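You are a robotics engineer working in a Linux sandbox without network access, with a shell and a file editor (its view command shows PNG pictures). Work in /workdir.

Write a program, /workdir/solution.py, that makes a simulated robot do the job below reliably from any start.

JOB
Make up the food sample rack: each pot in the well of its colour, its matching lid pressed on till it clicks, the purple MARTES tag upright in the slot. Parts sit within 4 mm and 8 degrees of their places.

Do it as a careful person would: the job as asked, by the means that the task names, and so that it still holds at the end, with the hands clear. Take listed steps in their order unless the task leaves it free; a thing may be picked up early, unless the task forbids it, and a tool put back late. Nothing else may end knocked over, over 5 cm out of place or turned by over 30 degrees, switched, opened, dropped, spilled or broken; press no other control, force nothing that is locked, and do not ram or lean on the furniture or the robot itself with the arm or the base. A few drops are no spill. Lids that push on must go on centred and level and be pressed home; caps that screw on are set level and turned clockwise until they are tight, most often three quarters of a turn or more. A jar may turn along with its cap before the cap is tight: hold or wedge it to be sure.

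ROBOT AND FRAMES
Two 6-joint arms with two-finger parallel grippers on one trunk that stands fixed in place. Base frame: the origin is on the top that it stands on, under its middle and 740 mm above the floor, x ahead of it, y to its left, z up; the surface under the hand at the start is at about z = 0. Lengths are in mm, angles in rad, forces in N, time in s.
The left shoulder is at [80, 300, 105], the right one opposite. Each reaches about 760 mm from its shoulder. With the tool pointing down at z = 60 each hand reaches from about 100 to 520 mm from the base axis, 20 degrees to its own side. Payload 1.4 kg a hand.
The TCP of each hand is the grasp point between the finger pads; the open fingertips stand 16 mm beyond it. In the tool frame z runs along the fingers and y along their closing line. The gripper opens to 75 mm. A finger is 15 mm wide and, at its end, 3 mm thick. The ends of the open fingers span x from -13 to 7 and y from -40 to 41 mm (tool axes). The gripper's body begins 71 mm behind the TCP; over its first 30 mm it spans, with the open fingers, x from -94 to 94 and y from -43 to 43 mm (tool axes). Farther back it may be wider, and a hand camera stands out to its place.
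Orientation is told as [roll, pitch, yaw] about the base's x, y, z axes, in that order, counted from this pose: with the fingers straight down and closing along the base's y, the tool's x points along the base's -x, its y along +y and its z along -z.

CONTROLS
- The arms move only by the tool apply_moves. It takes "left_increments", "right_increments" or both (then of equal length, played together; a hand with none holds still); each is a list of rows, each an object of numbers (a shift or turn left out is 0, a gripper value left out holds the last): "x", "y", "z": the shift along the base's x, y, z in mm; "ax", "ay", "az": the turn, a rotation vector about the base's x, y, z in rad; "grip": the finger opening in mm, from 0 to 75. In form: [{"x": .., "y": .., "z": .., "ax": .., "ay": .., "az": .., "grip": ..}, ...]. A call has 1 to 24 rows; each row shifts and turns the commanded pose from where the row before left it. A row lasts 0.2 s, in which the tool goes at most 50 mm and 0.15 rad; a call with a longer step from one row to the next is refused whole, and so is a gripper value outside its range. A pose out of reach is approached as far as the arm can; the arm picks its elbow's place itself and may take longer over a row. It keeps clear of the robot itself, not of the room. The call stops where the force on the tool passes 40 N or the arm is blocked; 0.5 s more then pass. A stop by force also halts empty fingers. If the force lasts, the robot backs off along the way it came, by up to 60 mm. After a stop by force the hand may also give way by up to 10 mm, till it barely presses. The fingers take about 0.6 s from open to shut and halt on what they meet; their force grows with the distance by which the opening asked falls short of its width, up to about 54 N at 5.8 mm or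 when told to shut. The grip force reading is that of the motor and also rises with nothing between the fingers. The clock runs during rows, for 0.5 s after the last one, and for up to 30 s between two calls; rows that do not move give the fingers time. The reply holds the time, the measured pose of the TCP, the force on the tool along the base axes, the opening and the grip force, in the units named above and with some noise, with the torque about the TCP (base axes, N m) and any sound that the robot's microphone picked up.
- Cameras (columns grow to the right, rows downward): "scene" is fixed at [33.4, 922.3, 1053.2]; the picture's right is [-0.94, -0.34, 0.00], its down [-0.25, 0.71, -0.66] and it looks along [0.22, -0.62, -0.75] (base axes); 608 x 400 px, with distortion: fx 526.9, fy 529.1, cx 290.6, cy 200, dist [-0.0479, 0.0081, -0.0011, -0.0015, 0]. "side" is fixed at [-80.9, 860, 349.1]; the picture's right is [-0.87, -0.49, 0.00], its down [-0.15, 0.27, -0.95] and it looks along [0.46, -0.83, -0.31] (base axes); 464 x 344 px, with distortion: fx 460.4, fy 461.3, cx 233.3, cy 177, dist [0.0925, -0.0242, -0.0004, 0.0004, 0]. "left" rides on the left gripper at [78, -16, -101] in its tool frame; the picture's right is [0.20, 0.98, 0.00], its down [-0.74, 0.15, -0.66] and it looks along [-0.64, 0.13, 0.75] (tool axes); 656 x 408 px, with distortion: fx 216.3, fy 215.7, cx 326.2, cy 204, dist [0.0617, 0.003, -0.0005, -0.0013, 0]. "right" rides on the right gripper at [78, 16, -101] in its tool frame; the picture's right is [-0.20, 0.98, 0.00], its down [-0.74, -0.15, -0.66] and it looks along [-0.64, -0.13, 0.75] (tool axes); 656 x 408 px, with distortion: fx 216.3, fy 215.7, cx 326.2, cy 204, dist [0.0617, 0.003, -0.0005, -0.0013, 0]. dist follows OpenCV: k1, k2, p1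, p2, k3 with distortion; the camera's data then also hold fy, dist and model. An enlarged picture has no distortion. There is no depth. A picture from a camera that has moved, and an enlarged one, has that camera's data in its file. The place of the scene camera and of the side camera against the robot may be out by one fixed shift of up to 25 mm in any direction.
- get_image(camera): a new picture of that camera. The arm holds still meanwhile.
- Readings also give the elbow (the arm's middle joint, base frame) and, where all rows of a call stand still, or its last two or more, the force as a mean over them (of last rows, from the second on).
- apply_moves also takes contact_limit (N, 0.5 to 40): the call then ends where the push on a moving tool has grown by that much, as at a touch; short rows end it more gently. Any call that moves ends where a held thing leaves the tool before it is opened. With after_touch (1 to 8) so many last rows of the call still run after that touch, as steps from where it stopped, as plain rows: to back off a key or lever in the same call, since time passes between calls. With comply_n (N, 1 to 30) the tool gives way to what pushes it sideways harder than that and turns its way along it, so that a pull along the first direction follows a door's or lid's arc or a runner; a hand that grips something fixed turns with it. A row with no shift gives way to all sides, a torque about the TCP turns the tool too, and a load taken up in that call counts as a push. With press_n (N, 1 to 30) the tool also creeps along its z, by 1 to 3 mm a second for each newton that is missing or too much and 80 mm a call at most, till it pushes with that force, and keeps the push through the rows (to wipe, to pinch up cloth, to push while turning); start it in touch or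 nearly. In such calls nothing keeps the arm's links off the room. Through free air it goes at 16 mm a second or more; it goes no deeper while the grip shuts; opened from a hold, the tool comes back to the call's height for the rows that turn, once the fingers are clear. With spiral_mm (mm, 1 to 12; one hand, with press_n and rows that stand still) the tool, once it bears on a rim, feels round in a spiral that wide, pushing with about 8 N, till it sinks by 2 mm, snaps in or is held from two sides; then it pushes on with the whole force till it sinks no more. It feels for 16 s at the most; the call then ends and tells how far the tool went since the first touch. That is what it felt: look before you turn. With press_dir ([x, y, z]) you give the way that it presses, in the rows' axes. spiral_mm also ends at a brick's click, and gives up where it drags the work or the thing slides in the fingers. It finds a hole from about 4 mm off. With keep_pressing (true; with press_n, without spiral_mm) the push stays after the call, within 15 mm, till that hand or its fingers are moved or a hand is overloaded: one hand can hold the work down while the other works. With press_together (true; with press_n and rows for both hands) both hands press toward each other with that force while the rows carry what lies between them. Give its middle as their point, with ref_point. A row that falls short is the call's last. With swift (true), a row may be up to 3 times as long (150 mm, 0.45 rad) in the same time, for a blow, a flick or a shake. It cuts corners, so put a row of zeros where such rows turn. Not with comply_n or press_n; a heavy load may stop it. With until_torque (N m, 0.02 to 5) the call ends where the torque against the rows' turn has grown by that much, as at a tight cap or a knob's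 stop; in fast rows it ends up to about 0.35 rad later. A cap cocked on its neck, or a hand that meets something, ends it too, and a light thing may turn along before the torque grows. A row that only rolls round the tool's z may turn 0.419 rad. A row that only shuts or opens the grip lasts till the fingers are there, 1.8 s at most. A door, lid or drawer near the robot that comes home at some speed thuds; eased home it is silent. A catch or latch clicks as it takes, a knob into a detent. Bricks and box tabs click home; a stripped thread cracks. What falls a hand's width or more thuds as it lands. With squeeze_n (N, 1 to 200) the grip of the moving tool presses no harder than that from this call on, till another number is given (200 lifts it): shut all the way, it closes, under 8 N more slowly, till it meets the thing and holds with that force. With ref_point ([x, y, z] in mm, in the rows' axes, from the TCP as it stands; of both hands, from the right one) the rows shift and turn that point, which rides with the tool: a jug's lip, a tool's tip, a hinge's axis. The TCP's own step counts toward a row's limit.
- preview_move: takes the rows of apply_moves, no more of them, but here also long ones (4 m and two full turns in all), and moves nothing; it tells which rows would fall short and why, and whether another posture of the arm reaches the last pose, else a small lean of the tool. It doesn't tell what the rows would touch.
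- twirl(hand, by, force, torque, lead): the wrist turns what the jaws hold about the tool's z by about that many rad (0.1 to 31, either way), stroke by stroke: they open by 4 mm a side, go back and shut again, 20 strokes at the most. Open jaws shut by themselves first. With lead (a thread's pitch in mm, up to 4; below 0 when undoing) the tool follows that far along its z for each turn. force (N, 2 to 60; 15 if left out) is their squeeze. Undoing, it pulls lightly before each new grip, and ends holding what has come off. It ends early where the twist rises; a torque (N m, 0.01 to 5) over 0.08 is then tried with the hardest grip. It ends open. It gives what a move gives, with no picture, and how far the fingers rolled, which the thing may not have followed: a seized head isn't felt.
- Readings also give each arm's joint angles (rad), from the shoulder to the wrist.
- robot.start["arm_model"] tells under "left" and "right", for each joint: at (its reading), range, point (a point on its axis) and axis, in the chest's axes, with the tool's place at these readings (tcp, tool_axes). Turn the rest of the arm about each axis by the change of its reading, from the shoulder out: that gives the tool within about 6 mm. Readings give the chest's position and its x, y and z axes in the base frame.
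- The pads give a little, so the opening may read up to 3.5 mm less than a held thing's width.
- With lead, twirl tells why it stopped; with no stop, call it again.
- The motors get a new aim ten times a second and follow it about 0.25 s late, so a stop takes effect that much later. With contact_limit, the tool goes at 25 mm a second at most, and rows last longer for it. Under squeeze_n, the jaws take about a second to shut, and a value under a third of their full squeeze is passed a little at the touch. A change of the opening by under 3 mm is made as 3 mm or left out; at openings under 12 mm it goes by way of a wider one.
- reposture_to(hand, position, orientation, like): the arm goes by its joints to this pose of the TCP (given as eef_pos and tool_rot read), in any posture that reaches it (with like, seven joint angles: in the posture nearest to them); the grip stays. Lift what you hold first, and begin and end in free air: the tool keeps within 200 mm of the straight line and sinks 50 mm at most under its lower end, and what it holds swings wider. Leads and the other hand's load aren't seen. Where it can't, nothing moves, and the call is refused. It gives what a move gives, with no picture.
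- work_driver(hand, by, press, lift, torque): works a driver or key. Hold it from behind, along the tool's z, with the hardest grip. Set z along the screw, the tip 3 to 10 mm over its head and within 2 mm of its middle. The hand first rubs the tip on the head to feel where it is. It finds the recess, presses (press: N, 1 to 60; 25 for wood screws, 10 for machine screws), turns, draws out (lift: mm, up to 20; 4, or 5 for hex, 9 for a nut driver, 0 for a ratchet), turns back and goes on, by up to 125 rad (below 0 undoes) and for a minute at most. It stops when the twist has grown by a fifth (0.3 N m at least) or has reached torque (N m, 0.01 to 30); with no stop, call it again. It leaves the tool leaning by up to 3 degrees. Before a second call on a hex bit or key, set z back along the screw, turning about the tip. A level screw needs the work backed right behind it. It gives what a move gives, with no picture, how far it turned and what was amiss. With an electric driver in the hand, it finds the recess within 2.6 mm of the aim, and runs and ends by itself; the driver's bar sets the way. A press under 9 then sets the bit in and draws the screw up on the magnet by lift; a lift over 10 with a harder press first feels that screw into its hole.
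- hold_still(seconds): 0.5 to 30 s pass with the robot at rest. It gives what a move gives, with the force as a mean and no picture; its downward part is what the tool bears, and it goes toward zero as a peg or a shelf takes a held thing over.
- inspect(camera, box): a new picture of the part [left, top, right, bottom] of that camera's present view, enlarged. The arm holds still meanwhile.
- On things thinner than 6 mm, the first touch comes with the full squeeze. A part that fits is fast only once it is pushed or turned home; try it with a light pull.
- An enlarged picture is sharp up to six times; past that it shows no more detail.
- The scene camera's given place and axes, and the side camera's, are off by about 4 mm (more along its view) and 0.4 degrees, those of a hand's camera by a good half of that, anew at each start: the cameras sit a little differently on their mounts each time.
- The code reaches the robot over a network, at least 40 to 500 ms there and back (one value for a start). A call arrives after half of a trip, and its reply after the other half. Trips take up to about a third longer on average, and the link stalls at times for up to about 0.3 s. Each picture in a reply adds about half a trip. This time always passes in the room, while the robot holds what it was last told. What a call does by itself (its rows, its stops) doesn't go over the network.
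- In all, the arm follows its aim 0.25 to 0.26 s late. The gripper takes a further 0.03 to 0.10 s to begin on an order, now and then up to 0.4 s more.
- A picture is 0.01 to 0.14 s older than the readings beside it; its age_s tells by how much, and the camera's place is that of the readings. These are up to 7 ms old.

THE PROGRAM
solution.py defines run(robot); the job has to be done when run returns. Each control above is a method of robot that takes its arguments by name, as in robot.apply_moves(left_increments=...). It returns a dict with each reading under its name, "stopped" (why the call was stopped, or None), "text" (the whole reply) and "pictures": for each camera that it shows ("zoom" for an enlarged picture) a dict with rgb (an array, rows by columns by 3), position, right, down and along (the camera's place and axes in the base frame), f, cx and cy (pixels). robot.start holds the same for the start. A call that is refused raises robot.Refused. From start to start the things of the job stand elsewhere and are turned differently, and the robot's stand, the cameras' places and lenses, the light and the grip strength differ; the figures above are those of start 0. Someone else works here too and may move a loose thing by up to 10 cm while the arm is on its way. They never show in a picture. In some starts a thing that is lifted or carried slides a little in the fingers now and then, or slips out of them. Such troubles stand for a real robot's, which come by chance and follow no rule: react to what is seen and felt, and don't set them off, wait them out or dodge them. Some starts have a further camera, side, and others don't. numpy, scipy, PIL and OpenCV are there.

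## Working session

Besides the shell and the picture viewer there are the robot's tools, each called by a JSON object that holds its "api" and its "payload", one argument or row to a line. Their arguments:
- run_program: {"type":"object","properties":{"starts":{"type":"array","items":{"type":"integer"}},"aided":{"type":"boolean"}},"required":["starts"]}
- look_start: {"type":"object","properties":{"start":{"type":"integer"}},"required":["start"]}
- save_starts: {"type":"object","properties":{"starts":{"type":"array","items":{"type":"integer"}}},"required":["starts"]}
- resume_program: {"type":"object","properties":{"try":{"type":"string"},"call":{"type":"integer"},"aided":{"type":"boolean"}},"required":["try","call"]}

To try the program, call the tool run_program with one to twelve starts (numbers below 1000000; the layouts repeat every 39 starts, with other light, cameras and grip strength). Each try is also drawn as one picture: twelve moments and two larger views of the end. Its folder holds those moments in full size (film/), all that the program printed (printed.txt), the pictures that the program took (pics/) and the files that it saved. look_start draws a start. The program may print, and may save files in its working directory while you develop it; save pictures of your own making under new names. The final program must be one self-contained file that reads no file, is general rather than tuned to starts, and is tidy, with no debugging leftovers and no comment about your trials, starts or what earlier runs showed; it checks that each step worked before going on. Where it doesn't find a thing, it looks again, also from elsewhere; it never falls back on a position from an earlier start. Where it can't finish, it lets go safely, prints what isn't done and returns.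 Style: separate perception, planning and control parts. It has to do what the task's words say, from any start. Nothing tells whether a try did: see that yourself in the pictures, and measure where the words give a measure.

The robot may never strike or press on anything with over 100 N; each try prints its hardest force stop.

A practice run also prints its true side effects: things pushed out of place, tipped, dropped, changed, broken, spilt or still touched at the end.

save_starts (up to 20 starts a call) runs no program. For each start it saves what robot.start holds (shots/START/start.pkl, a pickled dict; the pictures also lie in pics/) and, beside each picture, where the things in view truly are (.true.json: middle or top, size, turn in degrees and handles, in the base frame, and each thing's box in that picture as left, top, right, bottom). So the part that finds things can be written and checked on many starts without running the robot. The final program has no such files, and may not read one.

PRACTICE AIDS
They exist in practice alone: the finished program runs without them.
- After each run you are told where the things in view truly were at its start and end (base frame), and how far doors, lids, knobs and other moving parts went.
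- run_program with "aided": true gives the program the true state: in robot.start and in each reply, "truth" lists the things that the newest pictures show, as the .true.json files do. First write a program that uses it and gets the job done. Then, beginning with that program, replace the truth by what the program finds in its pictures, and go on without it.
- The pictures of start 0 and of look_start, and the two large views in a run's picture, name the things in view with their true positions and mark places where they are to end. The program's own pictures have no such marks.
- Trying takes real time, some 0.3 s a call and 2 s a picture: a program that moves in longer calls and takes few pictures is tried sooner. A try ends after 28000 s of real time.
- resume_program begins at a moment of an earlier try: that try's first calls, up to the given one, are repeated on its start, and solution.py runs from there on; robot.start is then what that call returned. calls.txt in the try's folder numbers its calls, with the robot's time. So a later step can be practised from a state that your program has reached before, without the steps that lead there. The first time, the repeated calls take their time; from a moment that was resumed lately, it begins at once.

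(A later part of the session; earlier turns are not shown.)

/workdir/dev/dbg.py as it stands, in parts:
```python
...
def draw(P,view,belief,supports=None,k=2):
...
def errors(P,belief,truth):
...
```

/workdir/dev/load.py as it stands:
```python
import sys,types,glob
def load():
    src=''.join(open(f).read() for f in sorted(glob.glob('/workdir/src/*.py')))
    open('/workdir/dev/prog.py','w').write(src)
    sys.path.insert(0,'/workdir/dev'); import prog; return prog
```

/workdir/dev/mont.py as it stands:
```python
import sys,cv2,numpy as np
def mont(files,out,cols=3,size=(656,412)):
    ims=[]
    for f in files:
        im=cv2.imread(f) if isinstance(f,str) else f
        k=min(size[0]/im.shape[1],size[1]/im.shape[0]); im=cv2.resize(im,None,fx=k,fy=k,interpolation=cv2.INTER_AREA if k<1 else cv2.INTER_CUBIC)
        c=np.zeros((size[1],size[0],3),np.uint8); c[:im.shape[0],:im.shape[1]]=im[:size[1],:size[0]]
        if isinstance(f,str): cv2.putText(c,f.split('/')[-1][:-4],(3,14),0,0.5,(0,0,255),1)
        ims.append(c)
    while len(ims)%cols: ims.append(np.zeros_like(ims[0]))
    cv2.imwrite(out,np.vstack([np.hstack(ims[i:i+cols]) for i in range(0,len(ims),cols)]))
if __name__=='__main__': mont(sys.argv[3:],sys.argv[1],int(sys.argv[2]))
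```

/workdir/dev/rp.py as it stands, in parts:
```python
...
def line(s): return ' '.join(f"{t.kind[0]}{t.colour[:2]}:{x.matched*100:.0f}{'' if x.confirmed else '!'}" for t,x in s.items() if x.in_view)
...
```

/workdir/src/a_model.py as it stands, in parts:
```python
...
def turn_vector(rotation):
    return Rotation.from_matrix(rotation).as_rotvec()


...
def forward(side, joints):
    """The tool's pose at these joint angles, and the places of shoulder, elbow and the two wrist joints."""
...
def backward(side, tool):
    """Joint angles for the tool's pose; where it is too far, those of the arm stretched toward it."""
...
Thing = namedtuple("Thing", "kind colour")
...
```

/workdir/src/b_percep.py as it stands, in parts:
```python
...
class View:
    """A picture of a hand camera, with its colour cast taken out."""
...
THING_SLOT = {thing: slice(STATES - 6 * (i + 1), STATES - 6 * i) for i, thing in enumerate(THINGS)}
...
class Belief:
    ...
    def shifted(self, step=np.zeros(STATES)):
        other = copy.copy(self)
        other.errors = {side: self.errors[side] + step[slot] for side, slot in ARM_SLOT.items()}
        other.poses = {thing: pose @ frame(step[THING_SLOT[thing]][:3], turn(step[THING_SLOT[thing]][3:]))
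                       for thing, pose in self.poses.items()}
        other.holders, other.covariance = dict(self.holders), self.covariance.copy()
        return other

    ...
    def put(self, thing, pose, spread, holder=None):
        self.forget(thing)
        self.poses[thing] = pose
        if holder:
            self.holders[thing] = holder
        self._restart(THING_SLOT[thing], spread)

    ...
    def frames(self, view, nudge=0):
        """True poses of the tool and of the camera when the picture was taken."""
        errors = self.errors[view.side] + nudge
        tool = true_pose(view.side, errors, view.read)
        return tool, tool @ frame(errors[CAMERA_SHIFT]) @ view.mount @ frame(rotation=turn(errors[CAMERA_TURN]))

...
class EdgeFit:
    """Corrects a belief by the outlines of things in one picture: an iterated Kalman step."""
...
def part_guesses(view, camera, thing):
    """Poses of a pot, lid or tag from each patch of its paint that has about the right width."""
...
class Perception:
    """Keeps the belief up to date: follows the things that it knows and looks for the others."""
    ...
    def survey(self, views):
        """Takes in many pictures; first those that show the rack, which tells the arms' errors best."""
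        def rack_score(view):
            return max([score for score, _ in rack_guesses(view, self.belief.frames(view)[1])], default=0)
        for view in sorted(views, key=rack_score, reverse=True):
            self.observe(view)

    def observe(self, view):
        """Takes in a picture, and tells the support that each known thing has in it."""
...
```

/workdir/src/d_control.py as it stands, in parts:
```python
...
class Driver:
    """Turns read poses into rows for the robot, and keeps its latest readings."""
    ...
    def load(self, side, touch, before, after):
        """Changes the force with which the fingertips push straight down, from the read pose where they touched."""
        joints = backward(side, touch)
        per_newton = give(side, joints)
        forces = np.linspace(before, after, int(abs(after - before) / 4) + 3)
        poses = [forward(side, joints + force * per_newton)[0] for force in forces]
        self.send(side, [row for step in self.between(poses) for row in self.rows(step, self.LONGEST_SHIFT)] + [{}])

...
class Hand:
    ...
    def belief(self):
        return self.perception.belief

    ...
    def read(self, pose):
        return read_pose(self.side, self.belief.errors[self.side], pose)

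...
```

View /workdir/dev/m1.png

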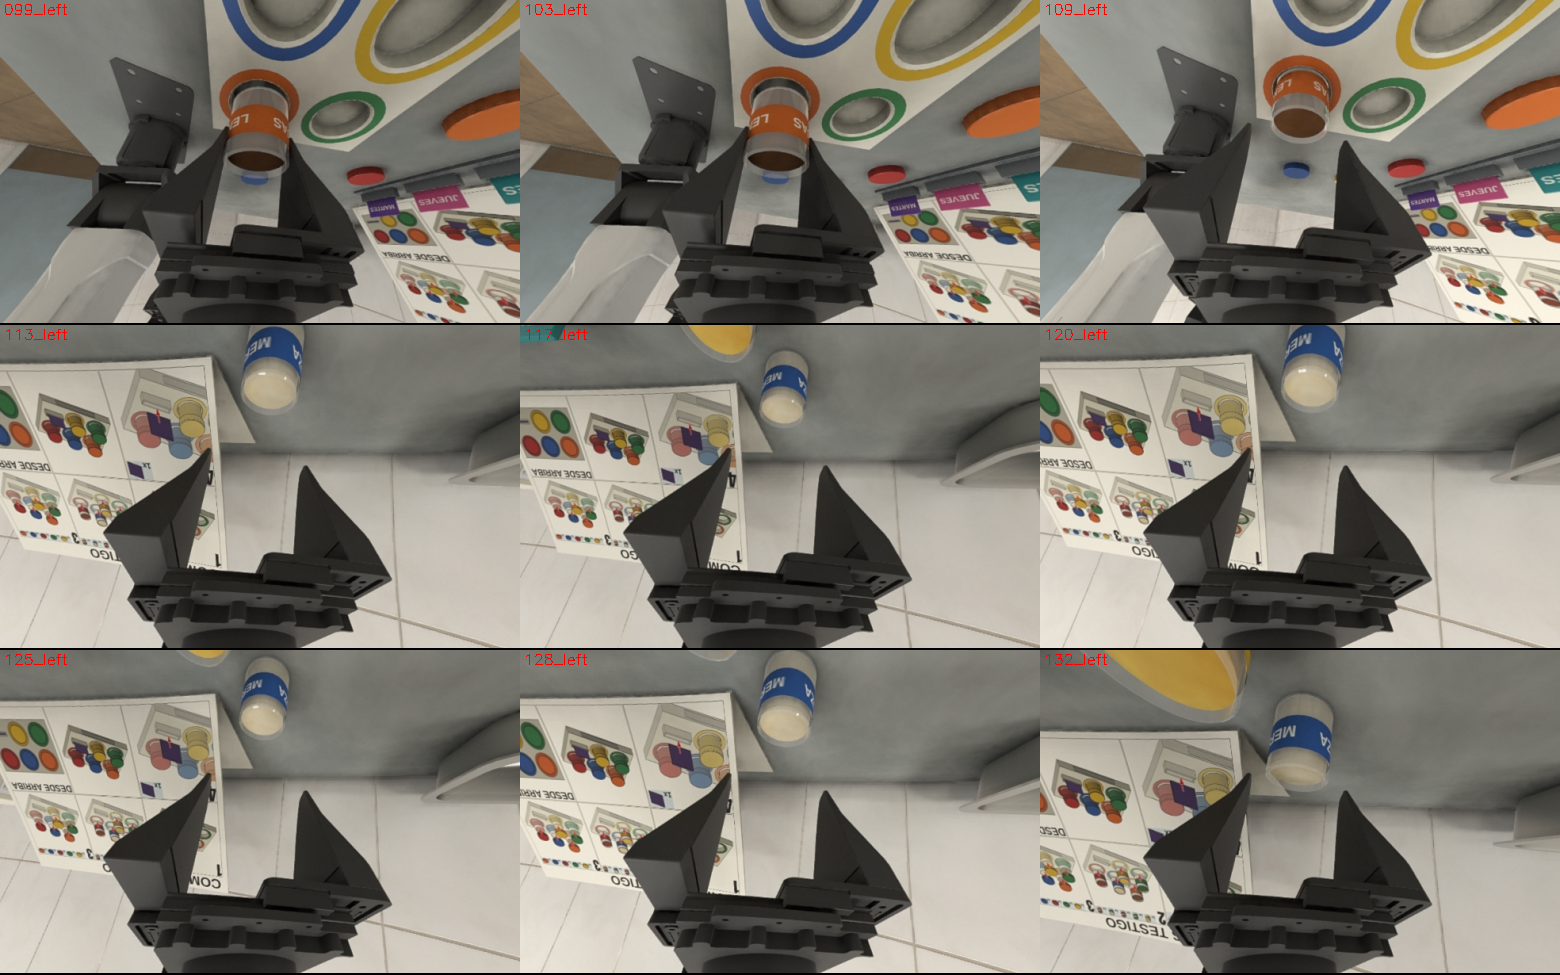

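```bash
cd /workdir/dev; cat rp.py dbg.py prog.py; cat t4.py | head -40
```

```text
import sys,pickle,glob,json,time,os; sys.path.insert(0,'/workdir/dev')
os.environ['OMP_NUM_THREADS']=os.environ['OPENBLAS_NUM_THREADS']='1'
from load import load; P=load(); import numpy as np,cv2,dbg
np.set_printoptions(precision=1,suppress=True,linewidth=200)
def get(run,i):
    d=pickle.load(open(f'/workdir/runs/{run}/ov/{i:03d}.pkl','rb'))
    v=P.View.__new__(P.View); v.__dict__.update(d['view']); v.rgb=v.rgb.astype(np.float32); v.hsv=cv2.cvtColor(cv2.GaussianBlur(v.rgb,(0,0),.7),cv2.COLOR_RGB2HSV)
    b=P.Belief(); e,p,h,c=d['belief']; b.errors=e; b.poses={P.Thing(*k):x for k,x in p.items()}; b.holders={P.Thing(*k):x for k,x in h.items()}; b.covariance=c
    return v,b
def line(s): return ' '.join(f"{t.kind[0]}{t.colour[:2]}:{x.matched*100:.0f}{'' if x.confirmed else '!'}" for t,x in s.items() if x.in_view)
def truth(st):
    T=[]
    for f in sorted(glob.glob(f'/workdir/shots/{st%39}/pics/*.true.json')):
        for t in json.load(open(f))['things']:
            if not any(t['centre']==u['centre'] and t['name']==u['name'] for u in T): T.append(t)
    return T
def perc(b):
    per=P.Perception(); per.belief=b
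    for t,p in b.poses.items(): per.viewpoints[t]=[np.zeros(3),np.ones(3)*50]; per.last_places[t]=p[:3,3]
    return per
import cv2,numpy as np
def draw(P,view,belief,supports=None,k=2):
    im=cv2.resize(np.clip(view.rgb,0,255).astype(np.uint8)[::-1,::-1,::-1],None,fx=k,fy=k,interpolation=cv2.INTER_CUBIC)
    fit=P.EdgeFit(view,belief); tool,cam=belief.frames(view); f=lambda u:tuple(np.int32((view.size-1-u+.5)*k))
    for t in belief.poses:
        if belief.holders.get(t,view.side)!=view.side: continue
        px,n,pa,lev,sh=fit.outline(belief,t,tool,cam)
        if not len(px): continue
        m=view.find_edges(px,n,pa,2.5)
        for u,mm in zip(px,m): cv2.circle(im,f(u),1,(0,255,0) if abs(mm)<1 else (255,0,255),-1)
        s=(supports or {}).get(t)
        if s: cv2.putText(im,f'{t.kind[0]}{t.colour[0]} {s.matched:.2f}',f(px.mean(0)),0,.45,(0,0,0),1)
    return im
FOODN={'meat':'red','lentil':'orange','custard':'yellow','spinach':'green','fish':'blue'}
def errors(P,belief,truth):
    "errors of the map against the truth, after aligning the racks"
    T={}; lids=[]
    for t in truth:
        n=t['name'].split()
        if t['name']=='sample rack': rack=P.frame((*t['centre'][:2],0),P.turn(np.radians(t['yaw'])*P.Z))
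        elif t['name']=='sample lid': lids.append(np.array(t['centre']))
        elif n[-1]=='sample': T[P.Thing('pot',FOODN[n[0]])]=np.array(t['centre'])
        elif n[-1]=='tag': T[P.Thing('tag',{'tuesday':'purple','thursday':'pink','monday':'teal'}[n[0]])]=np.array(t['centre'])
    A=rack@P.inverse(belief.poses[P.RACK]) if P.RACK in belief.poses else np.eye(4); out={}
    for t,p in belief.poses.items():
        if t==P.RACK or t in belief.holders: continue
        c=P.mapped(A@p,[0,0,{'pot':29,'lid':7,'tag':26}[t.kind]])
        g=min(lids,key=lambda l:np.linalg.norm(l-c)) if t.kind=='lid' else T.get(t)
        if g is not None: out[t]=c-g
    return out
"""Makes up the food sample rack: pots into their wells, lids pressed on, the purple tag into the slot.

Models      the arms, the hands and the things of the job.
Perception  one filter for the places of the things and the errors of the arms, fed by colour edges
            in the pictures of the hand cameras.
Planning    which hand takes a thing, how it leans and turns, and the way that it goes.
Control     rows for the robot, and the skills made of them.

Lengths are in mm and angles in rad. A pose is a 4 x 4 matrix. "Read" poses are what the motors tell,
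"true" poses are those in the map, whose z = 0 is the table.
"""
import contextlib
import copy
import itertools
from collections import Counter, namedtuple

import cv2
import numpy as np
from scipy.spatial import ConvexHull, Delaunay
from scipy.spatial.transform import Rotation

# ======================================================================================================
# Geometry
# ======================================================================================================

X, Y, Z = np.eye(3)


def turn(vector):
    return cv2.Rodrigues(np.array(vector, float))[0]


def turn_vector(rotation):
    return Rotation.from_matrix(rotation).as_rotvec()


def frame(origin=(0, 0, 0), rotation=np.eye(3)):
    pose = np.eye(4)
    pose[:3, :3], pose[:3, 3] = rotation, origin
    return pose


def inverse(pose):
    return frame(-pose[:3, :3].T @ pose[:3, 3], pose[:3, :3].T)


def mapped(pose, points):
    return np.asarray(points) @ pose[:3, :3].T + pose[:3, 3]


def raised(pose, by):
    return frame(by * Z) @ pose


def is_near(pose, other, distance, angle):
    change = inverse(other) @ pose
    return np.linalg.norm(change[:3, 3]) < distance and np.linalg.norm(turn_vector(change[:3, :3])) < angle


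def heading(vector):
    return np.arctan2(vector[1], vector[0])


def wrapped(angle):
    return (angle + np.pi) % (2 * np.pi) - np.pi


def lean(pose):
    """Angle between a thing's own up and the vertical."""
    return np.arccos(np.clip(pose[2, 2], -1, 1))


def circle(angles):
    return np.c_[np.cos(angles), np.sin(angles), np.zeros(len(angles))]


def unit(vectors):
    return vectors / np.maximum(np.linalg.norm(vectors, axis=-1, keepdims=True), 1e-9)


# A solid is convex, and given by FACES planes (normal, offset) that are negative inside.
FACES = 14


def box(low, high):
    planes = np.r_[np.c_[np.eye(3), -np.array(high, float)], np.c_[-np.eye(3), low]]
    return np.resize(planes, (FACES, 4))


def cylinder(radius, bottom, top):
    sides = circle(np.linspace(0, 2 * np.pi, FACES - 2, endpoint=False))
    return np.r_[np.c_[sides, np.full(len(sides), -radius)], [[0, 0, 1, -top], [0, 0, -1, bottom]]]


def hull(points):
    return np.resize(np.unique(ConvexHull(points).equations.round(6), axis=0), (FACES, 4))


def gaps(solids, points):
    """Distance from each point to the nearest solid."""
    return (solids[..., :3] @ points.T + solids[..., 3:]).max(1).min(0, initial=np.inf)


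def hidden(solids, points, eye, margin):
    """Which points have a solid, grown by the margin, between them and the eye."""
    at_point = solids[..., :3] @ points.T + solids[..., 3:] - margin
    at_eye = solids[..., :3] @ eye[:, None] + solids[..., 3:] - margin
    crossing = at_point / np.where(at_point == at_eye, 1e-9, at_point - at_eye)
    enters = np.where(at_point > at_eye, crossing, 0).max(1).clip(0)
    leaves = np.where(at_point < at_eye, crossing, 1).min(1).clip(max=1)
    return (enters < leaves).any(0)


# ======================================================================================================
# Models: the robot
# ======================================================================================================

SIDES = {"left": 1, "right": -1}
FOOT = {side: np.array([60., 300. * sign, 0.]) for side, sign in SIDES.items()}
SHOULDER_OUT, SHOULDER_UP, UPPER_ARM, WRIST_LINK = 20., 105., 264., 74.
FOREARM = np.array([245., 0., 60.])
WRIST_TO_TCP = np.array([166.3, 0., -44.])
FLANGE_TO_TOOL = np.array([[0., 0., 1.], [0., 1., 0.], [-1., 0., 0.]])
TOOL_DOWN = np.diag([-1., 1., -1.])
JOINT_LOW = np.array([-2.583, -1.536, 0.035, -1.536, 0.035, -2.059])
JOINT_HIGH = np.array([3.019, 2.059, 3.054, 1.536, 3.107, 2.059])
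ELBOW_BENT = 0.45
LINK_WEIGHTS = np.array([12.8, 9.8, 4.4, 8.8])
JOINT_STIFFNESS = np.array([90., 90., 90., 10., 10., 10.])  # N m per rad
WIDE_OPEN, FINGERTIP = 75., 16.


def forward(side, joints):
    """The tool's pose at these joint angles, and the places of shoulder, elbow and the two wrist joints."""
    sign = SIDES[side]
    rotation = turn(-sign * joints[0] * Z)
    chain = [FOOT[side] + rotation @ [SHOULDER_OUT, 0, SHOULDER_UP]]
    for angle, link in ((joints[1], UPPER_ARM * Z), (joints[2] - np.pi / 2, FOREARM), (joints[3], WRIST_LINK * X)):
        rotation = rotation @ turn(angle * Y)
        chain.append(chain[-1] + rotation @ link)
    rotation = rotation @ turn(sign * (joints[4] - np.pi / 2) * Z) @ turn(-sign * joints[5] * X)
    return frame(chain[-1] + rotation @ WRIST_TO_TCP, rotation @ FLANGE_TO_TOOL), np.array(chain)


def backward(side, tool):
    """Joint angles for the tool's pose; where it is too far, those of the arm stretched toward it."""
    sign = SIDES[side]
    flange = tool[:3, :3] @ FLANGE_TO_TOOL.T
    wrist = tool[:3, 3] - flange @ WRIST_TO_TCP - FOOT[side]
    azimuth = heading(wrist)
    flange = turn(-azimuth * Z) @ flange
    pitch, swing = np.arctan2(-flange[2, 0], flange[0, 0]), np.arcsin(np.clip(flange[1, 0], -1, 1))
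    rolled = turn(-swing * Z) @ turn(-pitch * Y) @ flange
    out = np.hypot(*wrist[:2]) - SHOULDER_OUT - WRIST_LINK * np.cos(pitch)
    up = wrist[2] - SHOULDER_UP + WRIST_LINK * np.sin(pitch)
    span = np.hypot(out, up)
    bend = np.arccos(np.clip((UPPER_ARM ** 2 + span ** 2 - FOREARM @ FOREARM) / (2 * UPPER_ARM * span), -1, 1))
    shoulder = np.arctan2(out, up) - bend
    slope = np.arctan2(UPPER_ARM * np.cos(shoulder) - up, out - UPPER_ARM * np.sin(shoulder))
    slope += np.arctan2(FOREARM[2], FOREARM[0])
    return np.array([-sign * azimuth, shoulder, slope - shoulder + np.pi / 2, pitch - slope,
                     np.pi / 2 + sign * swing, -sign * np.arctan2(rolled[2, 1], rolled[1, 1])])


def gravity_torques(side, joints):
    """What the arm's own weight puts on shoulder, elbow and wrist, in N m."""
    tool, chain = forward(side, joints)
    masses = np.r_[(chain[:-1] + chain[1:]) / 2, [chain[-1] + 60 * tool[:3, 2]]]
    outward = turn(-SIDES[side] * joints[0] * Z) @ X
    return np.array([LINK_WEIGHTS[i:] @ (masses[i:] - chain[i]) @ outward for i in range(3)]) / 1000


def give(side, joints):
    """How far each joint has to be told past its angle for each newton that the fingertips push straight down."""
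    def height(angles):
        return mapped(forward(side, angles)[0], FINGERTIP * Z)[2]
    levers = np.array([height(joints + nudge) - height(joints) for nudge in 1e-3 * np.eye(6)])
    return -levers / JOINT_STIFFNESS


# What sets an arm's true pose off its readings. PLAY is the part that changes from move to move.
BASE_SHIFT, BASE_TURN, OFFSET, SAG, CAMERA_SHIFT, CAMERA_TURN, PLAY = (
    slice(a, b) for a, b in itertools.pairwise((0, 3, 6, 12, 15, 18, 21, 27)))
ERROR_SPREAD = np.r_[12, 5, 5, np.radians([0.4, 1.2, 0.05]),
                     np.radians([0.7, 1.2, 1.5, 2.5, 2.5, 2.5]), np.radians([0.12, 0.2, 1.0]),
                     2.5, 2.5, 2.5, np.radians([0.3, 0.3, 0.3]),
                     np.radians([0.12, 0.05, 0.06, 0.08, 0.08, 0.08])]


def base_error(side, errors):
    return frame(FOOT[side] + errors[BASE_SHIFT], turn(errors[BASE_TURN])) @ frame(-FOOT[side])


def joint_errors(errors, torques):
    return errors[OFFSET] + errors[PLAY] + np.r_[0, errors[SAG] * torques, 0, 0]


def true_pose(side, errors, read):
    joints = backward(side, read)
    joints = joints + joint_errors(errors, gravity_torques(side, joints))
    return base_error(side, errors) @ forward(side, joints)[0]


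def read_pose(side, errors, true):
    joints = backward(side, inverse(base_error(side, errors)) @ true)
    torques = gravity_torques(side, joints - errors[OFFSET])
    return forward(side, joints - joint_errors(errors, torques))[0]


def hand_balls(side, opening):
    """Centres and radii of balls that stand for the hand and its camera, in the tool's frame."""
    balls = [(-44, 0, z, 30) for z in (-100, -130, -160)]
    balls += [(-110, 0, -166, 32), (76, -16 * SIDES[side], -106, 22), (40, -8 * SIDES[side], -115, 12)]
    for sign, (height, thickness) in itertools.product(
            (-1, 1), ((0, 3), (8, 4), (16, 5), (25, 7), (35, 10), (50, 17), (70, 26), (87, 28))):
        for x in np.linspace(7, -5 - 0.93 * height, 2 + height // 15):
            balls.append((x, sign * (opening / 2 + thickness), FINGERTIP - height, 0))
    return np.array(balls, float)


def hand_solids(opening):
    """What the hand hides from its camera, in the tool's frame."""
    corners = np.array([(7, 0, 16), (-5, 0, 16), (7, 3, 16), (-5, 3, 16),
                        (7, 0, -70), (7, 24, -70), (-85, 0, -70), (-85, 24, -70)]) + opening / 2 * Y
    return np.array([hull(corners), hull(corners * [1, -1, 1]), box((-94, -66, -200), (10, 66, -62))])


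# The camera's pole and the arms' feet.
FIXTURES = np.array([cylinder(58, 0, 70), cylinder(36, 0, 600)]
                    + [solid @ frame(-foot) for foot in FOOT.values()
                       for solid in (cylinder(42, 0, 140), box((-36, -100, 0), (36, 100, 20)))])


# ======================================================================================================
# Models: the things. Each has its origin in the middle of its underside.
# ======================================================================================================

# Hue and its tolerance in degrees, least saturation, least brightness.
PAINT = {"red": (359, 11, .45, 40), "orange": (22, 10, .5, 40), "yellow": (46, 12, .45, 40),
         "green": (135, 25, .25, 30), "blue": (220, 18, .33, 40),
         "purple": (265, 20, .35, 30), "pink": (325, 16, .35, 40), "teal": (185, 14, .35, 30)}
FOOD = {"red": (10, 12, .35, 40), "orange": (24, 10, .35, 40), "yellow": (45, 12, .3, 40),
        "green": (112, 28, .25, 12), "blue": (42, 24, .08, 45)}
WELLS = {"orange": (-80, 40), "blue": (0, 40), "red": (80, 40), "green": (-80, -40), "yellow": (0, -40)}
SLOT = (80, -40)

RACK_HALF, RACK_TOP, WELL_FLOOR, RING_INNER, RING_OUTER = (125, 83), 26., 8., 28., 36.
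POT_RADIUS, POT_HEIGHT, FOOD_RADIUS, FOOD_TOP = 24.5, 58., 22.4, 51.8
LABEL_RADIUS, LABEL_BOTTOM, LABEL_TOP = 24.7, 19.6, 44.7
LID_RADIUS, LID_HEIGHT, LID_HOME = 27.8, 13.6, 47.
TAG_HALF, TAG_HEIGHT = (2., 27.5), 52.
HOLDER_FLOOR, SLOT_DEPTH, SLOT_MOUTH = 6., 18., 4.

Thing = namedtuple("Thing", "kind colour")
RACK, TAG = Thing("rack", "white"), Thing("tag", "purple")
POTS = [Thing("pot", colour) for colour in WELLS]
LIDS = [Thing("lid", colour) for colour in WELLS]
THINGS = [RACK, *POTS, *LIDS, TAG, Thing("tag", "pink"), Thing("tag", "teal")]


def pot_of(lid):
    return Thing("pot", lid.colour)


SOLIDS = {
    "rack": np.array([box((-RACK_HALF[0], -RACK_HALF[1], 0), (*RACK_HALF, RACK_TOP)),
                      box((-33, -7, 0), (33, 7, SLOT_DEPTH)) @ inverse(frame((*SLOT, RACK_TOP)))]),
    "pot": np.array([cylinder(POT_RADIUS, 0, POT_HEIGHT)]),
    "lid": np.array([cylinder(LID_RADIUS, 0, LID_HEIGHT)]),
    "tag": np.array([box((-TAG_HALF[0], -TAG_HALF[1], 0), (*TAG_HALF, TAG_HEIGHT))])}
HOLDER_PIECE = np.array([box((-20, -43, -HOLDER_FLOOR), (20, 43, 0)), box((-7, -33, 0), (7, 33, SLOT_DEPTH))])


def edge(points, along, outward, paint):
    """Rows of an outline: a point, the edge's direction, a direction away from the paint, the paint."""
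    return np.hstack([np.broadcast_to(part, (len(points), np.shape(part)[-1]))
                      for part in (points, along, outward, paint)])


AROUND = circle(np.linspace(0, 2 * np.pi, 48, endpoint=False))
< truncated lines 331-1210 >
...round().astype(int))
        rows = [dict(zip(self.AXES, map(float, step))) for step in self.steps(side, [poses[i] for i in picked])]
        preview = self.call(self.robot.preview_move, **{f"{side}_increments": rows})
        return not preview.get(f"{side} hand would fall short")


class Hand:
    """The skills of one arm, in true poses."""

    SQUEEZE = {"pot": 30, "lid": 35, "tag": 25}
    GRIP_HEIGHT = {"pot": 46, "lid": 8, "tag": 40}
    DEPTH = {"pot": RACK_TOP - WELL_FLOOR, "lid": POT_HEIGHT - LID_HOME, "tag": SLOT_DEPTH}
    FIRM_PRESS, HARDEST_PRESS, SKID = 18., 32., 8.

    def __init__(self, side, driver, perception, planner):
        self.side, self.driver, self.perception, self.planner = side, driver, perception, planner
        self.parked, self.source, self.grasp = False, None, None

    @property
    def belief(self):
        return self.perception.belief

    @property
    def pose(self):
        return true_pose(self.side, self.belief.errors[self.side], self.driver.pose(self.side))

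    def read(self, pose):
        return read_pose(self.side, self.belief.errors[self.side], pose)

    def look(self):
        return self.perception.observe(self.driver.view(self.side))

    def travel(self, end, height=TRAVEL_HEIGHT, stride=42.):
        self.parked = False
        route = self.planner.route(self.side, self.pose, end, height, stride)
        self.driver.follow(self.side, [self.read(pose) for pose in route])

    def settle(self, pose, sideways, upward):
        self.driver.settle(self.side, self.read(pose), sideways, upward)

    def rise(self, by):
        self.driver.follow(self.side, [self.read(self.planner.near_to(self.side, raised(self.pose, by)))], 20)

    def park(self):
        if not self.parked:
            self.travel(station(self.side, PARKING))
            self.parked = True

    def may_go(self, tour):
        way = self.planner.route(self.side, self.pose, tour[0], TRAVEL_HEIGHT, 60)
        return self.driver.allows(self.side, [self.read(pose) for pose in way + tour[1:]])

    def holds(self, part):
        return abs(self.driver.opening(self.side) + 1 - WIDTH[part.kind]) < 4

    def watch(self, part):
        """Looks at the held part and at what lies under it."""
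        if self.look()[part].refuted or not self.holds(part):
            raise Setback(f"{name(part)} has slipped")

    def sight(self, part, plan):
        """Looks at the part, and gives the tool's pose on it if it's still where the plan has it."""
        support = self.look()[part]
        if support.refuted or not support.in_view:
            raise Setback(f"{name(part)} isn't where it was")
        pose = turned_like(part.kind, self.belief.poses[part], plan.start)
        if not is_near(pose, plan.start, 8, 0.2):
            raise Setback(f"{name(part)} has been moved")
        return pose @ inverse(plan.held)

    def pick(self, part, plan):
        tool = plan.start @ inverse(plan.held)
        self.travel(self.planner.near_to(self.side, raised(tool, TRAVEL_HEIGHT - tool[2, 3])))
        self.settle(raised(self.sight(part, plan), 28), 2, 4)
        self.settle(self.sight(part, plan), 1.2, 1.5)
        self.source = self.sight(part, plan) @ plan.held
        self.driver.grip(self.side, 0, squeeze_n=self.SQUEEZE[part.kind])
        if not self.holds(part):
            raise Setback(f"the fingers missed {name(part)}")
        self.grasp = self.pose
        held = inverse(self.grasp) @ self.source
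        held[1, 3] -= mapped(held, self.GRIP_HEIGHT[part.kind] * Z)[1]
        self.belief.put(part, held, GRIPPED, self.side)

    def target(self, part, spot):
        return self.planner.goal(part) if spot is None else spot

    def aim(self, part, spot, ending):
        """The tool's pose that has the held part on its target, as the two are now believed to be."""
        return turned_like(part.kind, self.target(part, spot), ending) @ inverse(self.belief.poses[part])

    def carry(self, part, spot):
        """Carries the held part over its goal, or over a spot; tells how it is to be turned there."""
        held, target = self.belief.poses[part], self.target(part, spot)
        for _, ending in self.planner.endings(self.side, part, target, held):
            tool = ending @ inverse(held)
            if self.may_go([tool]):
                above = self.planner.near_to(self.side, raised(tool, max(CARRY_HEIGHT - target[2, 3], 30)))
                self.travel(above, self.pose[2, 3] + CARRY_HEIGHT - (self.pose @ held)[2, 3], 28.)
                return ending
        raise Setback(f"{name(part)} can't be set down the way it is held")

    def align(self, part, spot, ending):
        """Closes in till the part hangs just over its target; gives up if one of the two shifts meanwhile."""
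        hover = self.DEPTH[part.kind] + 5 if spot is None or part.kind == "tag" else 8
        planned = self.aim(part, spot, ending)
        for tries in range(5):
            self.watch(part)
            aim = self.aim(part, spot, ending)
            if not is_near(aim, planned, 10, 0.1):
                return False
            if tries and is_near(raised(aim, self.pose[2, 3] - aim[2, 3]), self.pose, 0.6 + 0.2 * tries, 0.03):
                return True
            self.settle(raised(aim, hover), 0.6, 2)
        return False

    def seat(self, tool):
        """Lowers the tool till it bears on something or is at its pose, and tells whether it got there."""
        clicks = self.driver.clicks
        self.driver.lower(self.side, self.pose[2, 3] - tool[2, 3] + 2)
        for _ in range(2):
            if self.pose[2, 3] - tool[2, 3] > 1.5 and self.driver.push(self.side) < Driver.TOUCH:
                self.driver.lower(self.side, 4)
        return self.pose[2, 3] - tool[2, 3] < 3.5 or self.driver.clicks > clicks

    def deliver(self, part, spot=None):
        """Puts the held part in its goal, or on a spot."""
        for _ in range(4):
            ending = self.carry(part, spot)
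            if not self.align(part, spot, ending):
                continue
            if self.seat(self.aim(part, spot, ending)):
                pose = self.pose @ self.belief.poses[part]
                origin = (*pose[:2, 3], self.target(part, spot)[2, 3])
                self.belief.put(part, upright(origin, heading(pose[:3, 0])), SET_DOWN)
                return self.let_go()
            self.driver.lower(self.side, -20, 10)
        raise Setback(f"{name(part)} doesn't go in")

    def put_back(self, part):
        """Returns the held part to where it came from, for a new grip; by feel if it can't be aimed there."""
        with contextlib.suppress(Setback):
            return self.deliver(part, self.source)
        if part in self.belief.holders and self.holds(part):
            height = self.grasp[2, 3] + CARRY_HEIGHT - self.source[2, 3]
            self.travel(self.planner.near_to(self.side, raised(self.grasp, height - self.grasp[2, 3])), height, 28.)
            self.settle(raised(self.grasp, 28), 1.5, 4)
            self.seat(self.grasp)

    def let_go(self):
        self.driver.grip(self.side, min(self.driver.opening(self.side) + 1 + RELEASE_GAP, WIDE_OPEN))
        self.rise(36)
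        self.driver.grip(self.side, WIDE_OPEN)

    def touch_down(self):
        """Lowers the tool till it is held up."""
        self.driver.lower(self.side, PRESS_GAP)
        for _ in range(4):
            height = self.pose[2, 3]
            self.driver.lower(self.side, 5)
            if height - self.pose[2, 3] < 2:
                return
        raise Setback("the fingertips have met nothing")

    def press(self, lid, tool, has_clicked):
        """Presses on the lid with the shut fingertips: firmly, and ever harder till it has clicked."""
        place = self.belief.poses[lid]
        self.driver.grip(self.side, 0, squeeze_n=10)
        self.travel(tool)
        if self.look()[lid].doubted or not is_near(self.belief.poses[lid], place, 5, np.inf):
            raise Setback(f"{name(lid)} isn't where it was")
        self.settle(frame(self.belief.poses[lid][:3, 3] - place[:3, 3]) @ tool, 1.5, 4)
        clicks, force = self.driver.clicks, 0
        self.touch_down()
        touch = self.driver.pose(self.side)
        while force < 1.4 * self.HARDEST_PRESS:
            enough = self.FIRM_PRESS if has_clicked or self.driver.clicks > clicks else self.HARDEST_PRESS
            skid = np.linalg.norm((self.driver.pose(self.side) - touch)[:2, 3])
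            if self.driver.push(self.side) > enough or skid > self.SKID:
                break
            self.driver.load(self.side, touch, force, force + 4)
            force += 4
        self.driver.load(self.side, touch, force, 0)
        self.rise(30)
        self.driver.grip(self.side, WIDE_OPEN)


# ======================================================================================================
# The job
# ======================================================================================================

class Job:
    PARTS = [*POTS, *LIDS, TAG]
    ROUNDS, STEPS = 3, 10
    TABLE_MIDDLE = np.array([340., 0., 0.])

    def __init__(self, robot):
        self.driver, self.perception = Driver(robot), Perception()
        self.planner = Planner(self.perception)
        self.hands = {side: Hand(side, self.driver, self.perception, self.planner) for side in SIDES}
        self.busy = self.hands["left"]
        self.clicked, self.presses = set(), Counter()

    @property
    def belief(self):
        return self.perception.belief

    def take_hand(self, side):
        """The hand of this side, once the other one is out of its way."""
        for hand in self.hands.values():
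            if hand.side != side:
                self.busy = hand
                hand.park()
        self.busy = self.hands[side]
        return self.busy

    def view_from(self, side, lookout):
        self.take_hand(side).travel(station(side, lookout))
        return self.driver.view(side)

    def survey(self):
        views = []
        for side, lookout in itertools.product(("right", "left"), LOOKOUTS):
            with contextlib.suppress(Setback):
                views.append(self.view_from(side, lookout))
        self.perception.survey(views)

    def locate(self, thing):
        """Where there is doubt about a thing, looks for it from one place after another till it is seen."""
        if self.perception.knows(thing):
            return
        doubts = 0
        place = self.perception.last_places.get(thing, self.TABLE_MIDDLE)
        for side, lookout in self.planner.lookouts_for(place, self.driver.mounts):
            support = self.perception.observe(self.view_from(side, lookout))[thing]
            if self.perception.knows(thing):
                return
            doubts += support.doubted
            if support.doubted and doubts > 2:
                self.belief.forget(thing)
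        raise Impasse(f"{name(thing)} can't be found")

    def check(self, part):
        self.perception.unchecked.add(part)
        self.busy.look()

    def move(self, part):
        for plan, spot in self.planner.plans(part):
            hand = self.take_hand(plan.side)
            if hand.may_go(self.planner.tour(part, plan)):
                self.presses[part] = 0
                hand.pick(part, plan)
                hand.deliver(part, spot)
                return self.check(part)
        raise Impasse(f"there is no way to bring {name(part)} to its place")

    def fasten(self, lid):
        for side, tool in self.planner.press_poses(lid, self.busy.side):
            hand = self.take_hand(side)
            if hand.may_go([tool]):
                hand.press(lid, tool, lid in self.clicked)
                self.presses[lid] += 1
                return self.check(lid)
        raise Impasse(f"there is no way to press {name(lid)}")

    def is_done(self, part):
        fast = part.kind != "lid" or (part in self.clicked and self.presses[part] > 0)
        return fast and self.perception.knows(part) and self.planner.is_home(part)

    def advance(self, part):
        """Takes the next step that the part needs. A lid that two presses don't get home is put on anew."""
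        self.locate(RACK)
        if part.kind == "lid" and not self.is_done(pot_of(part)):
            raise Impasse(f"{name(pot_of(part))} isn't in its well")
        self.locate(part)
        if self.is_done(part):
            return
        if not self.planner.is_home(part) or self.presses[part] >= 2:
            self.move(part)
        elif part.kind == "lid":
            self.fasten(part)

    def recover(self, part):
        """Frees the hand after a setback."""
        hand = self.busy
        if part in self.belief.holders and hand.holds(part):
            with contextlib.suppress(Setback):
                hand.put_back(part)
        if part in self.belief.holders:
            self.perception.lose(part, hand.pose)
        with contextlib.suppress(Setback):
            hand.let_go()
            self.check(part)

    def complete(self, part):
        for _ in range(self.STEPS):
            if self.is_done(part):
                return
            clicks = self.driver.clicks
            try:
                self.advance(part)
            except Setback as setback:
                print(f"Setback: {setback}.")
                self.recover(part)
            if self.driver.clicks > clicks:
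                self.clicked.add(part)

    def run(self):
        self.survey()
        for done in range(self.ROUNDS):
            if done:
                self.perception.unchecked.update([*LIDS, TAG])
            for part in self.PARTS:
                try:
                    self.complete(part)
                except Impasse as impasse:
                    print(f"Put off: {impasse}.")
            if done and all(map(self.is_done, self.PARTS)):
                break
        for hand in self.hands.values():
            with contextlib.suppress(Setback):
                hand.park()
        undone = [name(part) for part in self.PARTS if not self.is_done(part)]
        print(f"Not done: {', '.join(undone)}." if undone else "The rack is made up.")


def run(robot):
    Job(robot).run()
from rp import *
verbose=len(sys.argv)>2
for d in sorted(sum([glob.glob('/workdir/runs/'+g) for g in sys.argv[1].split(',')],[])):
    run=os.path.basename(d); st=int(run.split('start')[1]); t0=time.time()
    per=P.Perception(); obs=per.observe; bad=[]
    def o(v):
        s=obs(v); bad.extend(t for t in s if s[t].doubted)
        if verbose: print('  ',v.i,v.side,line(s))
        return s
    per.observe=o; V=[get(run,i)[0] for i in range(16)]
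    for i,v in enumerate(V): v.i=i
    per.survey(V); E=dbg.errors(P,per.belief,truth(st))
    w=sorted(E,key=lambda t:-np.linalg.norm(E[t]))[:2]
    print(run,f'{time.time()-t0:.0f}s unsure',[t.kind[0]+t.colour[:2] for t in P.THINGS if not per.is_sure_of(t)],'doubts',len(bad),'worst',*[f'{t.kind[0]}{t.colour[:2]}{E[t]}' for t in w],flush=True)
```

```bash
cd /workdir/dev; cat > pics.py <<'E'
"replay perception from the pics of a tidy run"
from rp import *
from PIL import Image
import re
def pic(run,f):
    d=json.load(open(f'/workdir/runs/{run}/pics/{f}.json')); d['rgb']=np.array(Image.open(f'/workdir/runs/{run}/pics/{f}.png').convert('RGB')); return d
_st=pickle.load(open('/workdir/shots/0/start.pkl','rb'))
class R: start=_st
MOUNTS=P.Driver(R).mounts
def names(run): return sorted(os.path.basename(f)[:-4] for f in glob.glob(f'/workdir/runs/{run}/pics/*.png') if not os.path.basename(f).startswith('000'))
def view(run,f,opening=75.):
    side=f.split('_')[1]; return P.View(side,pic(run,f),MOUNTS[side],opening)
E
cat > t12.py <<'E'
from pics import *
run='018_start102'; N=names(run); per=P.Perception(); per.survey([view(run,f) for f in N[:16]])
bp=P.Thing('pot','blue'); print(per.belief.poses[bp][:3,3], np.sqrt(np.diag(per.belief.covariance)[P.THING_SLOT[bp]]))
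ims=[]
for f in ['047_left','051_left','053_left','109_left','113_left','117_left','120_left','125_left']:
    v=view(run,f); s=per.observe(v); print(f,line(s),s[bp],per.belief.poses[bp][:3,3]); ims.append(dbg.draw(P,v,per.belief,s,4)[1100:,1000:1700])
from mont import mont; mont(ims[4:],'m1.png',2,(700,532))
E
python3 t12.py
```

```text
[599.1  51.5   0. ] [1.8 1.9 0.1 0.  0.  0.1]
047_left por:85 pbl:92 pre:84 pye:93 lor:100 tpi:100 tte:98 Support(points=66, share=0.8571428571428571, matched=np.float64(0.9242424242424242)) [599.2  51.5   0. ]
051_left por:84 pbl:84 pre:83 tpi:100 tte:95 Support(points=56, share=0.7272727272727273, matched=np.float64(0.8392857142857143)) [599.3  51.4   0.1]
053_left por:84 pbl:86 pre:82 tte:97 Support(points=37, share=0.4805194805194805, matched=np.float64(0.8648648648648649)) [599.3  51.4   0.1]
109_left rwh:84 lor:100 lbl:100 lre:100 tpu:94 tpi:98 tte:100 Support(points=0, share=0.0, matched=0.0) [599.5  51.2   0.1]
113_left pbl:0! pye:0! Support(points=74, share=1.0, matched=np.float64(0.0)) [599.5  51.2   0.1]
117_left pbl:85 pye:95 Support(points=74, share=1.0, matched=np.float64(0.8513513513513513)) [599.   51.3   0.2]
120_left pbl:1! Support(points=74, share=1.0, matched=np.float64(0.013513513513513514)) [599.   51.3   0.2]
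125_left pbl:82 Support(points=74, share=1.0, matched=np.float64(0.8243243243243243)) [599.   51.4   0.2]
```

View /workdir/dev/m1.png

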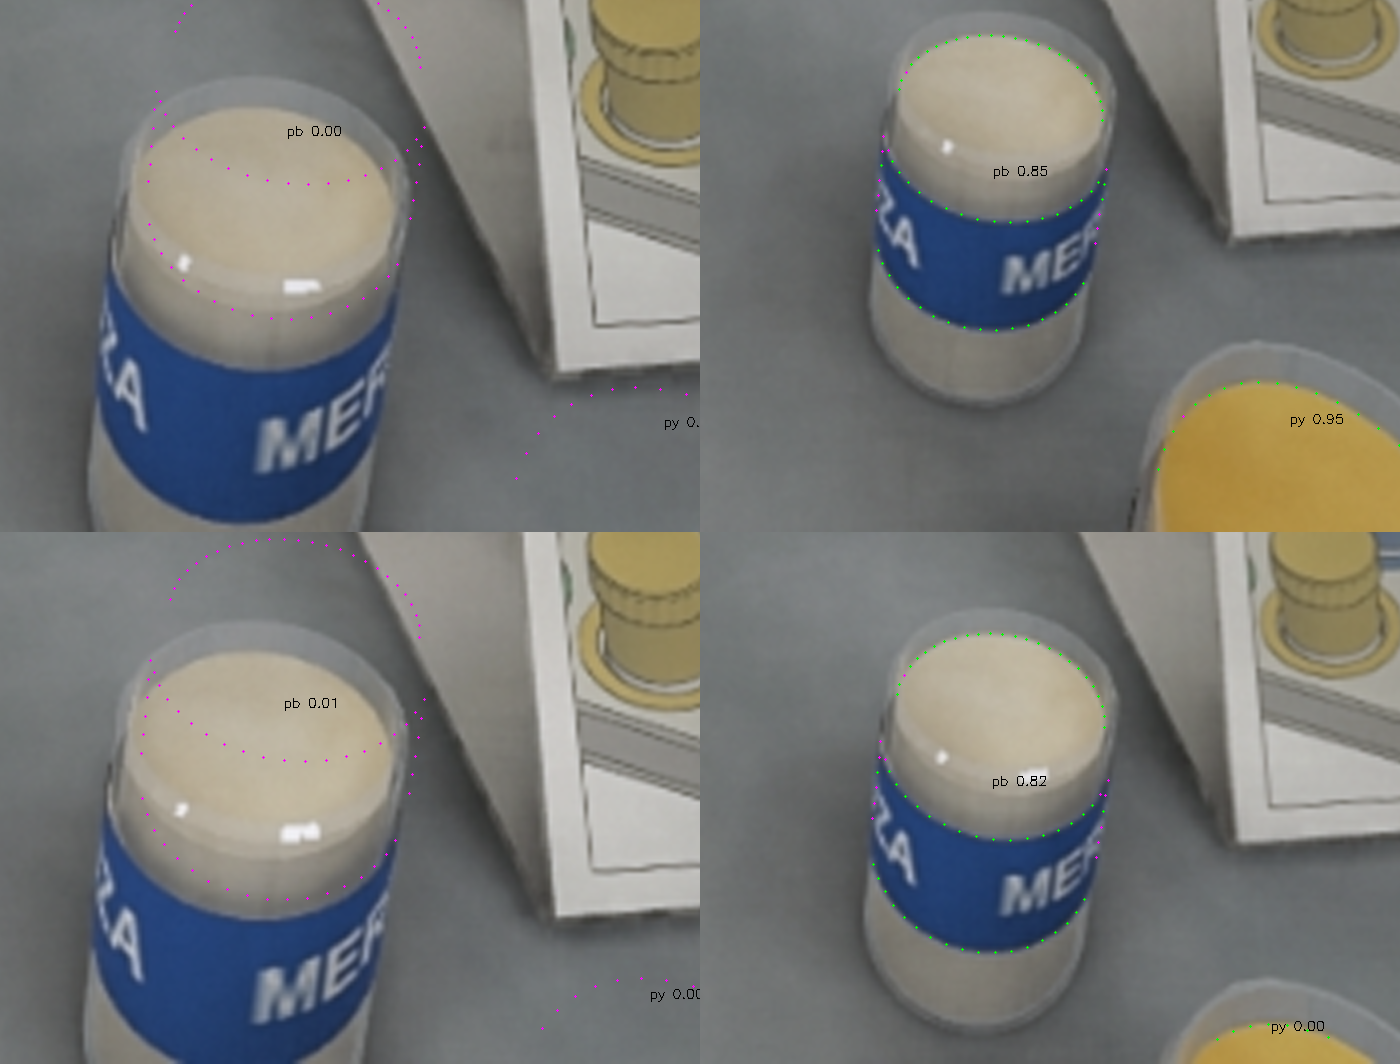

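```bash
cd /workdir/dev; cat >> t12.py <<'E'
for f in ['109_left','113_left','117_left','120_left','125_left','128_left','132_left']:
    v=view(run,f); j=P.backward('left',v.read); print(f,v.read[:3,3],np.degrees(j),P.forward('left',j)[0][:3,3]-v.read[:3,3],per.belief.frames(v)[0][:3,3],pic(run,f)['age_s'])
print(np.degrees(per.belief.errors['left'][P.OFFSET]),np.degrees(per.belief.errors['left'][P.SAG])*10)
E
python3 t12.py | tail -8; sed -n '104,125p' ../runs/018_start102/calls.txt | tr '\n' ';'; grep -n "=====\| v[0-9]" ../runs/019_start102/log.txt | sed -n '20,34p' | cut -c1-150
```

```text
109_left [ 164.4 -148.3   90.2] [76.1 35.4 65.7 60.2 87.5 -1.5] [-0. -0. -0.] [ 154.7 -161.8   90.4] 0.032
113_left [580.8  68.  101.3] [23.8 58.9 24.4 65.3 88.8 -0.9] [-0.  0.  0.] [582.4  55.1 108.4] 0.051
117_left [557.2  78.8 133.9] [23.7 49.1 35.  64.6 88.7 -1. ] [ 0.  0. -0.] [558.9  66.5 141.3] 0.054
120_left [583.4  68.  106.2] [23.6 59.1 23.2 65.4 88.6 -1.1] [ 0. -0.  0.] [584.9  55.2 113.5] 0.04
125_left [561.6  80.2 145.5] [23.3 49.5 32.2 65.5 88.5 -1.2] [ 0. -0.  0.] [563.3  68.  153.2] 0.05
128_left [581.8  71.2 120.4] [23.3 54.3 29.7 62.  88.5 -1.2] [ 0. -0.  0.] [583.1  58.6 128.2] 0.029
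132_left [593.6  67.4  68. ] [23.1 57.8 34.7 55.2 88.2 -1.4] [-0.  0.  0.] [595.   54.5  75.1] 0.052
[ 1.2  0.5 -0.1 -3.7  1.6  1.5] [0.5 0.3 5.3]
104 163.0 s apply_moves;105 163.2 s get_image;106 165.9 s apply_moves;107 167.8 s apply_moves;108 168.1 s get_image;109 170.5 s apply_moves;110 172.4 s apply_moves;111 174.3 s apply_moves;112 174.6 s get_image;113 177.1 s apply_moves;114 177.4 s preview_move;115 182.9 s apply_moves;116 183.9 s apply_moves;117 184.1 s get_image;118 186.7 s apply_moves;119 188.6 s apply_moves;120 188.9 s get_image;121 191.7 s apply_moves;122 193.0 s apply_moves;123 194.3 s apply_moves;124 195.7 s apply_moves;125 195.9 s get_image;43: v18 l por:83 pbl:91 pre:83 tte:97  play [10 -1  1  4  0 -4]
48: v19 l rwh:100 por:75 lor:100 lre:100 lye:94 tpu:100 tpi:100 tte:96  HELD [13.4  0.4 46.5] [0.7 0.6] play [ 8  4  2 -8  0  2]
55: v20 l rwh:94 por:72 lor:100 lbl:100 lre:100 tpu:94 tpi:97 tte:100  HELD [13.3  0.5 46.5] [ 0.1 -0.1] play [-2  5  3 -6 -1  1]
62: v21 l rwh:96 por:84 lor:100 lbl:100 lre:100 tpu:94 tpi:98 tte:100  play [11  1  0 -3 -3  0]
64:===== the blue pot
67: v22 l pbl:85  play [ 4  2 -1 -6  0  0]
69: v23 l pbl:78 pye:91  play [-9  3  0 -5  2 -1]
71: v24 l pbl:84 pye:89  play [-5  2 -3 -8  5  2]
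77: v25 l rwh:100 pbl:81 lor:100 lre:96 lye:100 tpu:91 tpi:100 tte:100  HELD [24.6  0.3 42.9] [0.8 0.8] play [-5  1  5 -1  1 -1]
82: v26 l rwh:89 pbl:78 lor:100 lre:92 tpu:94 tpi:100 tte:100  HELD [24.6  0.4 42.8] [-0.2 -0. ] play [13  3  4  0 -5  1]
86: v27 l rwh:91 pbl:80 lor:100 lre:90 tpu:94 tpi:100 tte:100  HELD [24.6  0.4 42.6] [ 0.1 -0.2] play [10  2  5  0 -4  0]
92: v28 l rwh:95 por:64 pbl:79 lor:100 lbl:100 lre:85 lye:96 tpu:94 tpi:94 tte:100  play [-4  0  0  0 -3  2]
94:===== the red pot
97: v29 l pre:75 pye:95  play [-7 -3 -2  3  4 -3]
99: v30 l pre:86 pye:95  play [-5 -1 -1  2  8 -2]
```

```bash
cd /workdir/dev; cat > t13.py <<'E'
from rp import *
def calls(d):
    f=open(d+'/calls.pkl','rb')
    while True:
        try: yield pickle.load(f)
        except EOFError: return
if __name__=='__main__':
  for d in sorted(glob.glob('/workdir/runs/01[5-9]_*')):
    if not os.path.exists(d+'/calls.pkl'): continue
    out=[]
    for k,kw,o in calls(d):
        if k!='apply_moves': continue
        for s in P.SIDES:
            if s+'_increments' in kw:
                q=np.array(o[s+'_joint angles']); out.append((q[3],o['time'],s,q,o[s+'_eef_pos']))
    m=min(out,key=lambda x:x[0])
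    if m[0]<0.6: print(os.path.basename(d),m[1],m[2],np.degrees(m[3]),m[4])
E
python3 t13.py; sed -n '64,72p' ../runs/019_start102/log.txt | cut -c1-200; cat >> t12.py <<'E'
per=P.Perception(); per.survey([view(run,f) for f in N[:16]])
for f in ['047_left','051_left','109_left','117_left']: per.observe(view(run,f))
for f in ['113_left','120_left']:
  v=view(run,f); b=per.belief.shifted(); fit=P.EdgeFit(v,b); cam=b.frames(v)[1]
  for g in P.part_guesses(v,cam,bp):
    t=b.shifted(); t.put(bp,g,(60,60,30,.2,.2,.5)); t,s=fit.run(t,[bp]); print(f,g[:3,3],s,t.poses[bp][:3,3],np.degrees(P.turn_vector(t.poses[bp][:3,:3])))
E
python3 t12.py | tail -3
```

```text
017_start25 582.2 right [ 30.8  54.3   0.   28.2  70.3 101.6  25.4] [535.0, -33.8, 118.6]
017_start31 303.1 right [-30.   53.6   0.   28.7  79.3  89.4  -2.9] [493.7, -551.2, 112.3]
017_start32 524.3 left [ 33.6  53.6   0.   29.   72.5 101.6  27.4] [512.5, 16.3, 118.0]
017_start33 101.8 left [24.5 55.7  0.  28.5 62.8 87.  -0.6] [574.6, 56.8, 112.9]
017_start34 256.2 left [68.2 48.5  0.  34.1 78.5 87.3  0.9] [233.9, -157.0, 129.4]
017_start36 433.1 right [14.7 51.4  0.  32.5 75.9 90.1 -0.7] [548.8, -172.1, 115.2]
017_start37 508.4 right [-10.8  51.6   0.   31.5  72.8  93.1   1.9] [570.7, -404.8, 120.7]
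019_start102 102.5 left [23.2 53.3  0.  34.1 59.6 88.2 -1.5] [580.2, 72.6, 109.1]
019_start109 408.6 right [-15.1  56.5   0.   27.8  63.4  89.5  -2.7] [609.3, -448.7, 108.3]
===== the blue pot
  #57 preview []
  #58 t102 l n15 d[413.  222.5  13.2]   -> [580.2  72.6 109.1] F[ 2.8 -0.1  1.9] w74.8 g0.1  
 v22 l pbl:85  play [ 4  2 -1 -6  0  0]
  #60 t105 l n8 d[ 12.2  -7.6 -39.9]   -> [591.6  65.1  69.1] F[-3.7  0.5 -0.5] w74.8 g0.1  
 v23 l pbl:78 pye:91  play [-9  3  0 -5  2 -1]
  #62 t108 l n7 d[  0.   -1.4 -27.5]   -> [590.7  63.6  41.8] F[-1.2  1.3  0.3] w74.8 g0.1  
 v24 l pbl:84 pye:89  play [-5  2 -3 -8  5  2]
  #64 t111 l n2 d[0 0 0] [0.0] {'squeeze_n': 30} -> [591.   65.1  41.8] F[ 9.9 -3.5  2.4] w48.1 g31.0  
113_left [563.7  63.7   0. ] {Thing(kind='pot', colour='blue'): Support(points=56, share=0.9032258064516129, matched=np.float64(0.35714285714285715))} [592.9  54.9 -14.9] [ -5.5 -19.9   0. ]
120_left [ 667.5 -317.4    0. ] {Thing(kind='pot', colour='blue'): Support(points=79, share=1.0, matched=np.float64(0.05063291139240506))} [ 635.7 -277.7   15.5] [  7.2 -14.6  -0. ]
120_left [569.   62.6   0. ] {Thing(kind='pot', colour='blue'): Support(points=60, share=0.8823529411764706, matched=np.float64(0.38333333333333336))} [595.3  55.9 -16.2] [ -2.9 -13.4  -0.2]
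```

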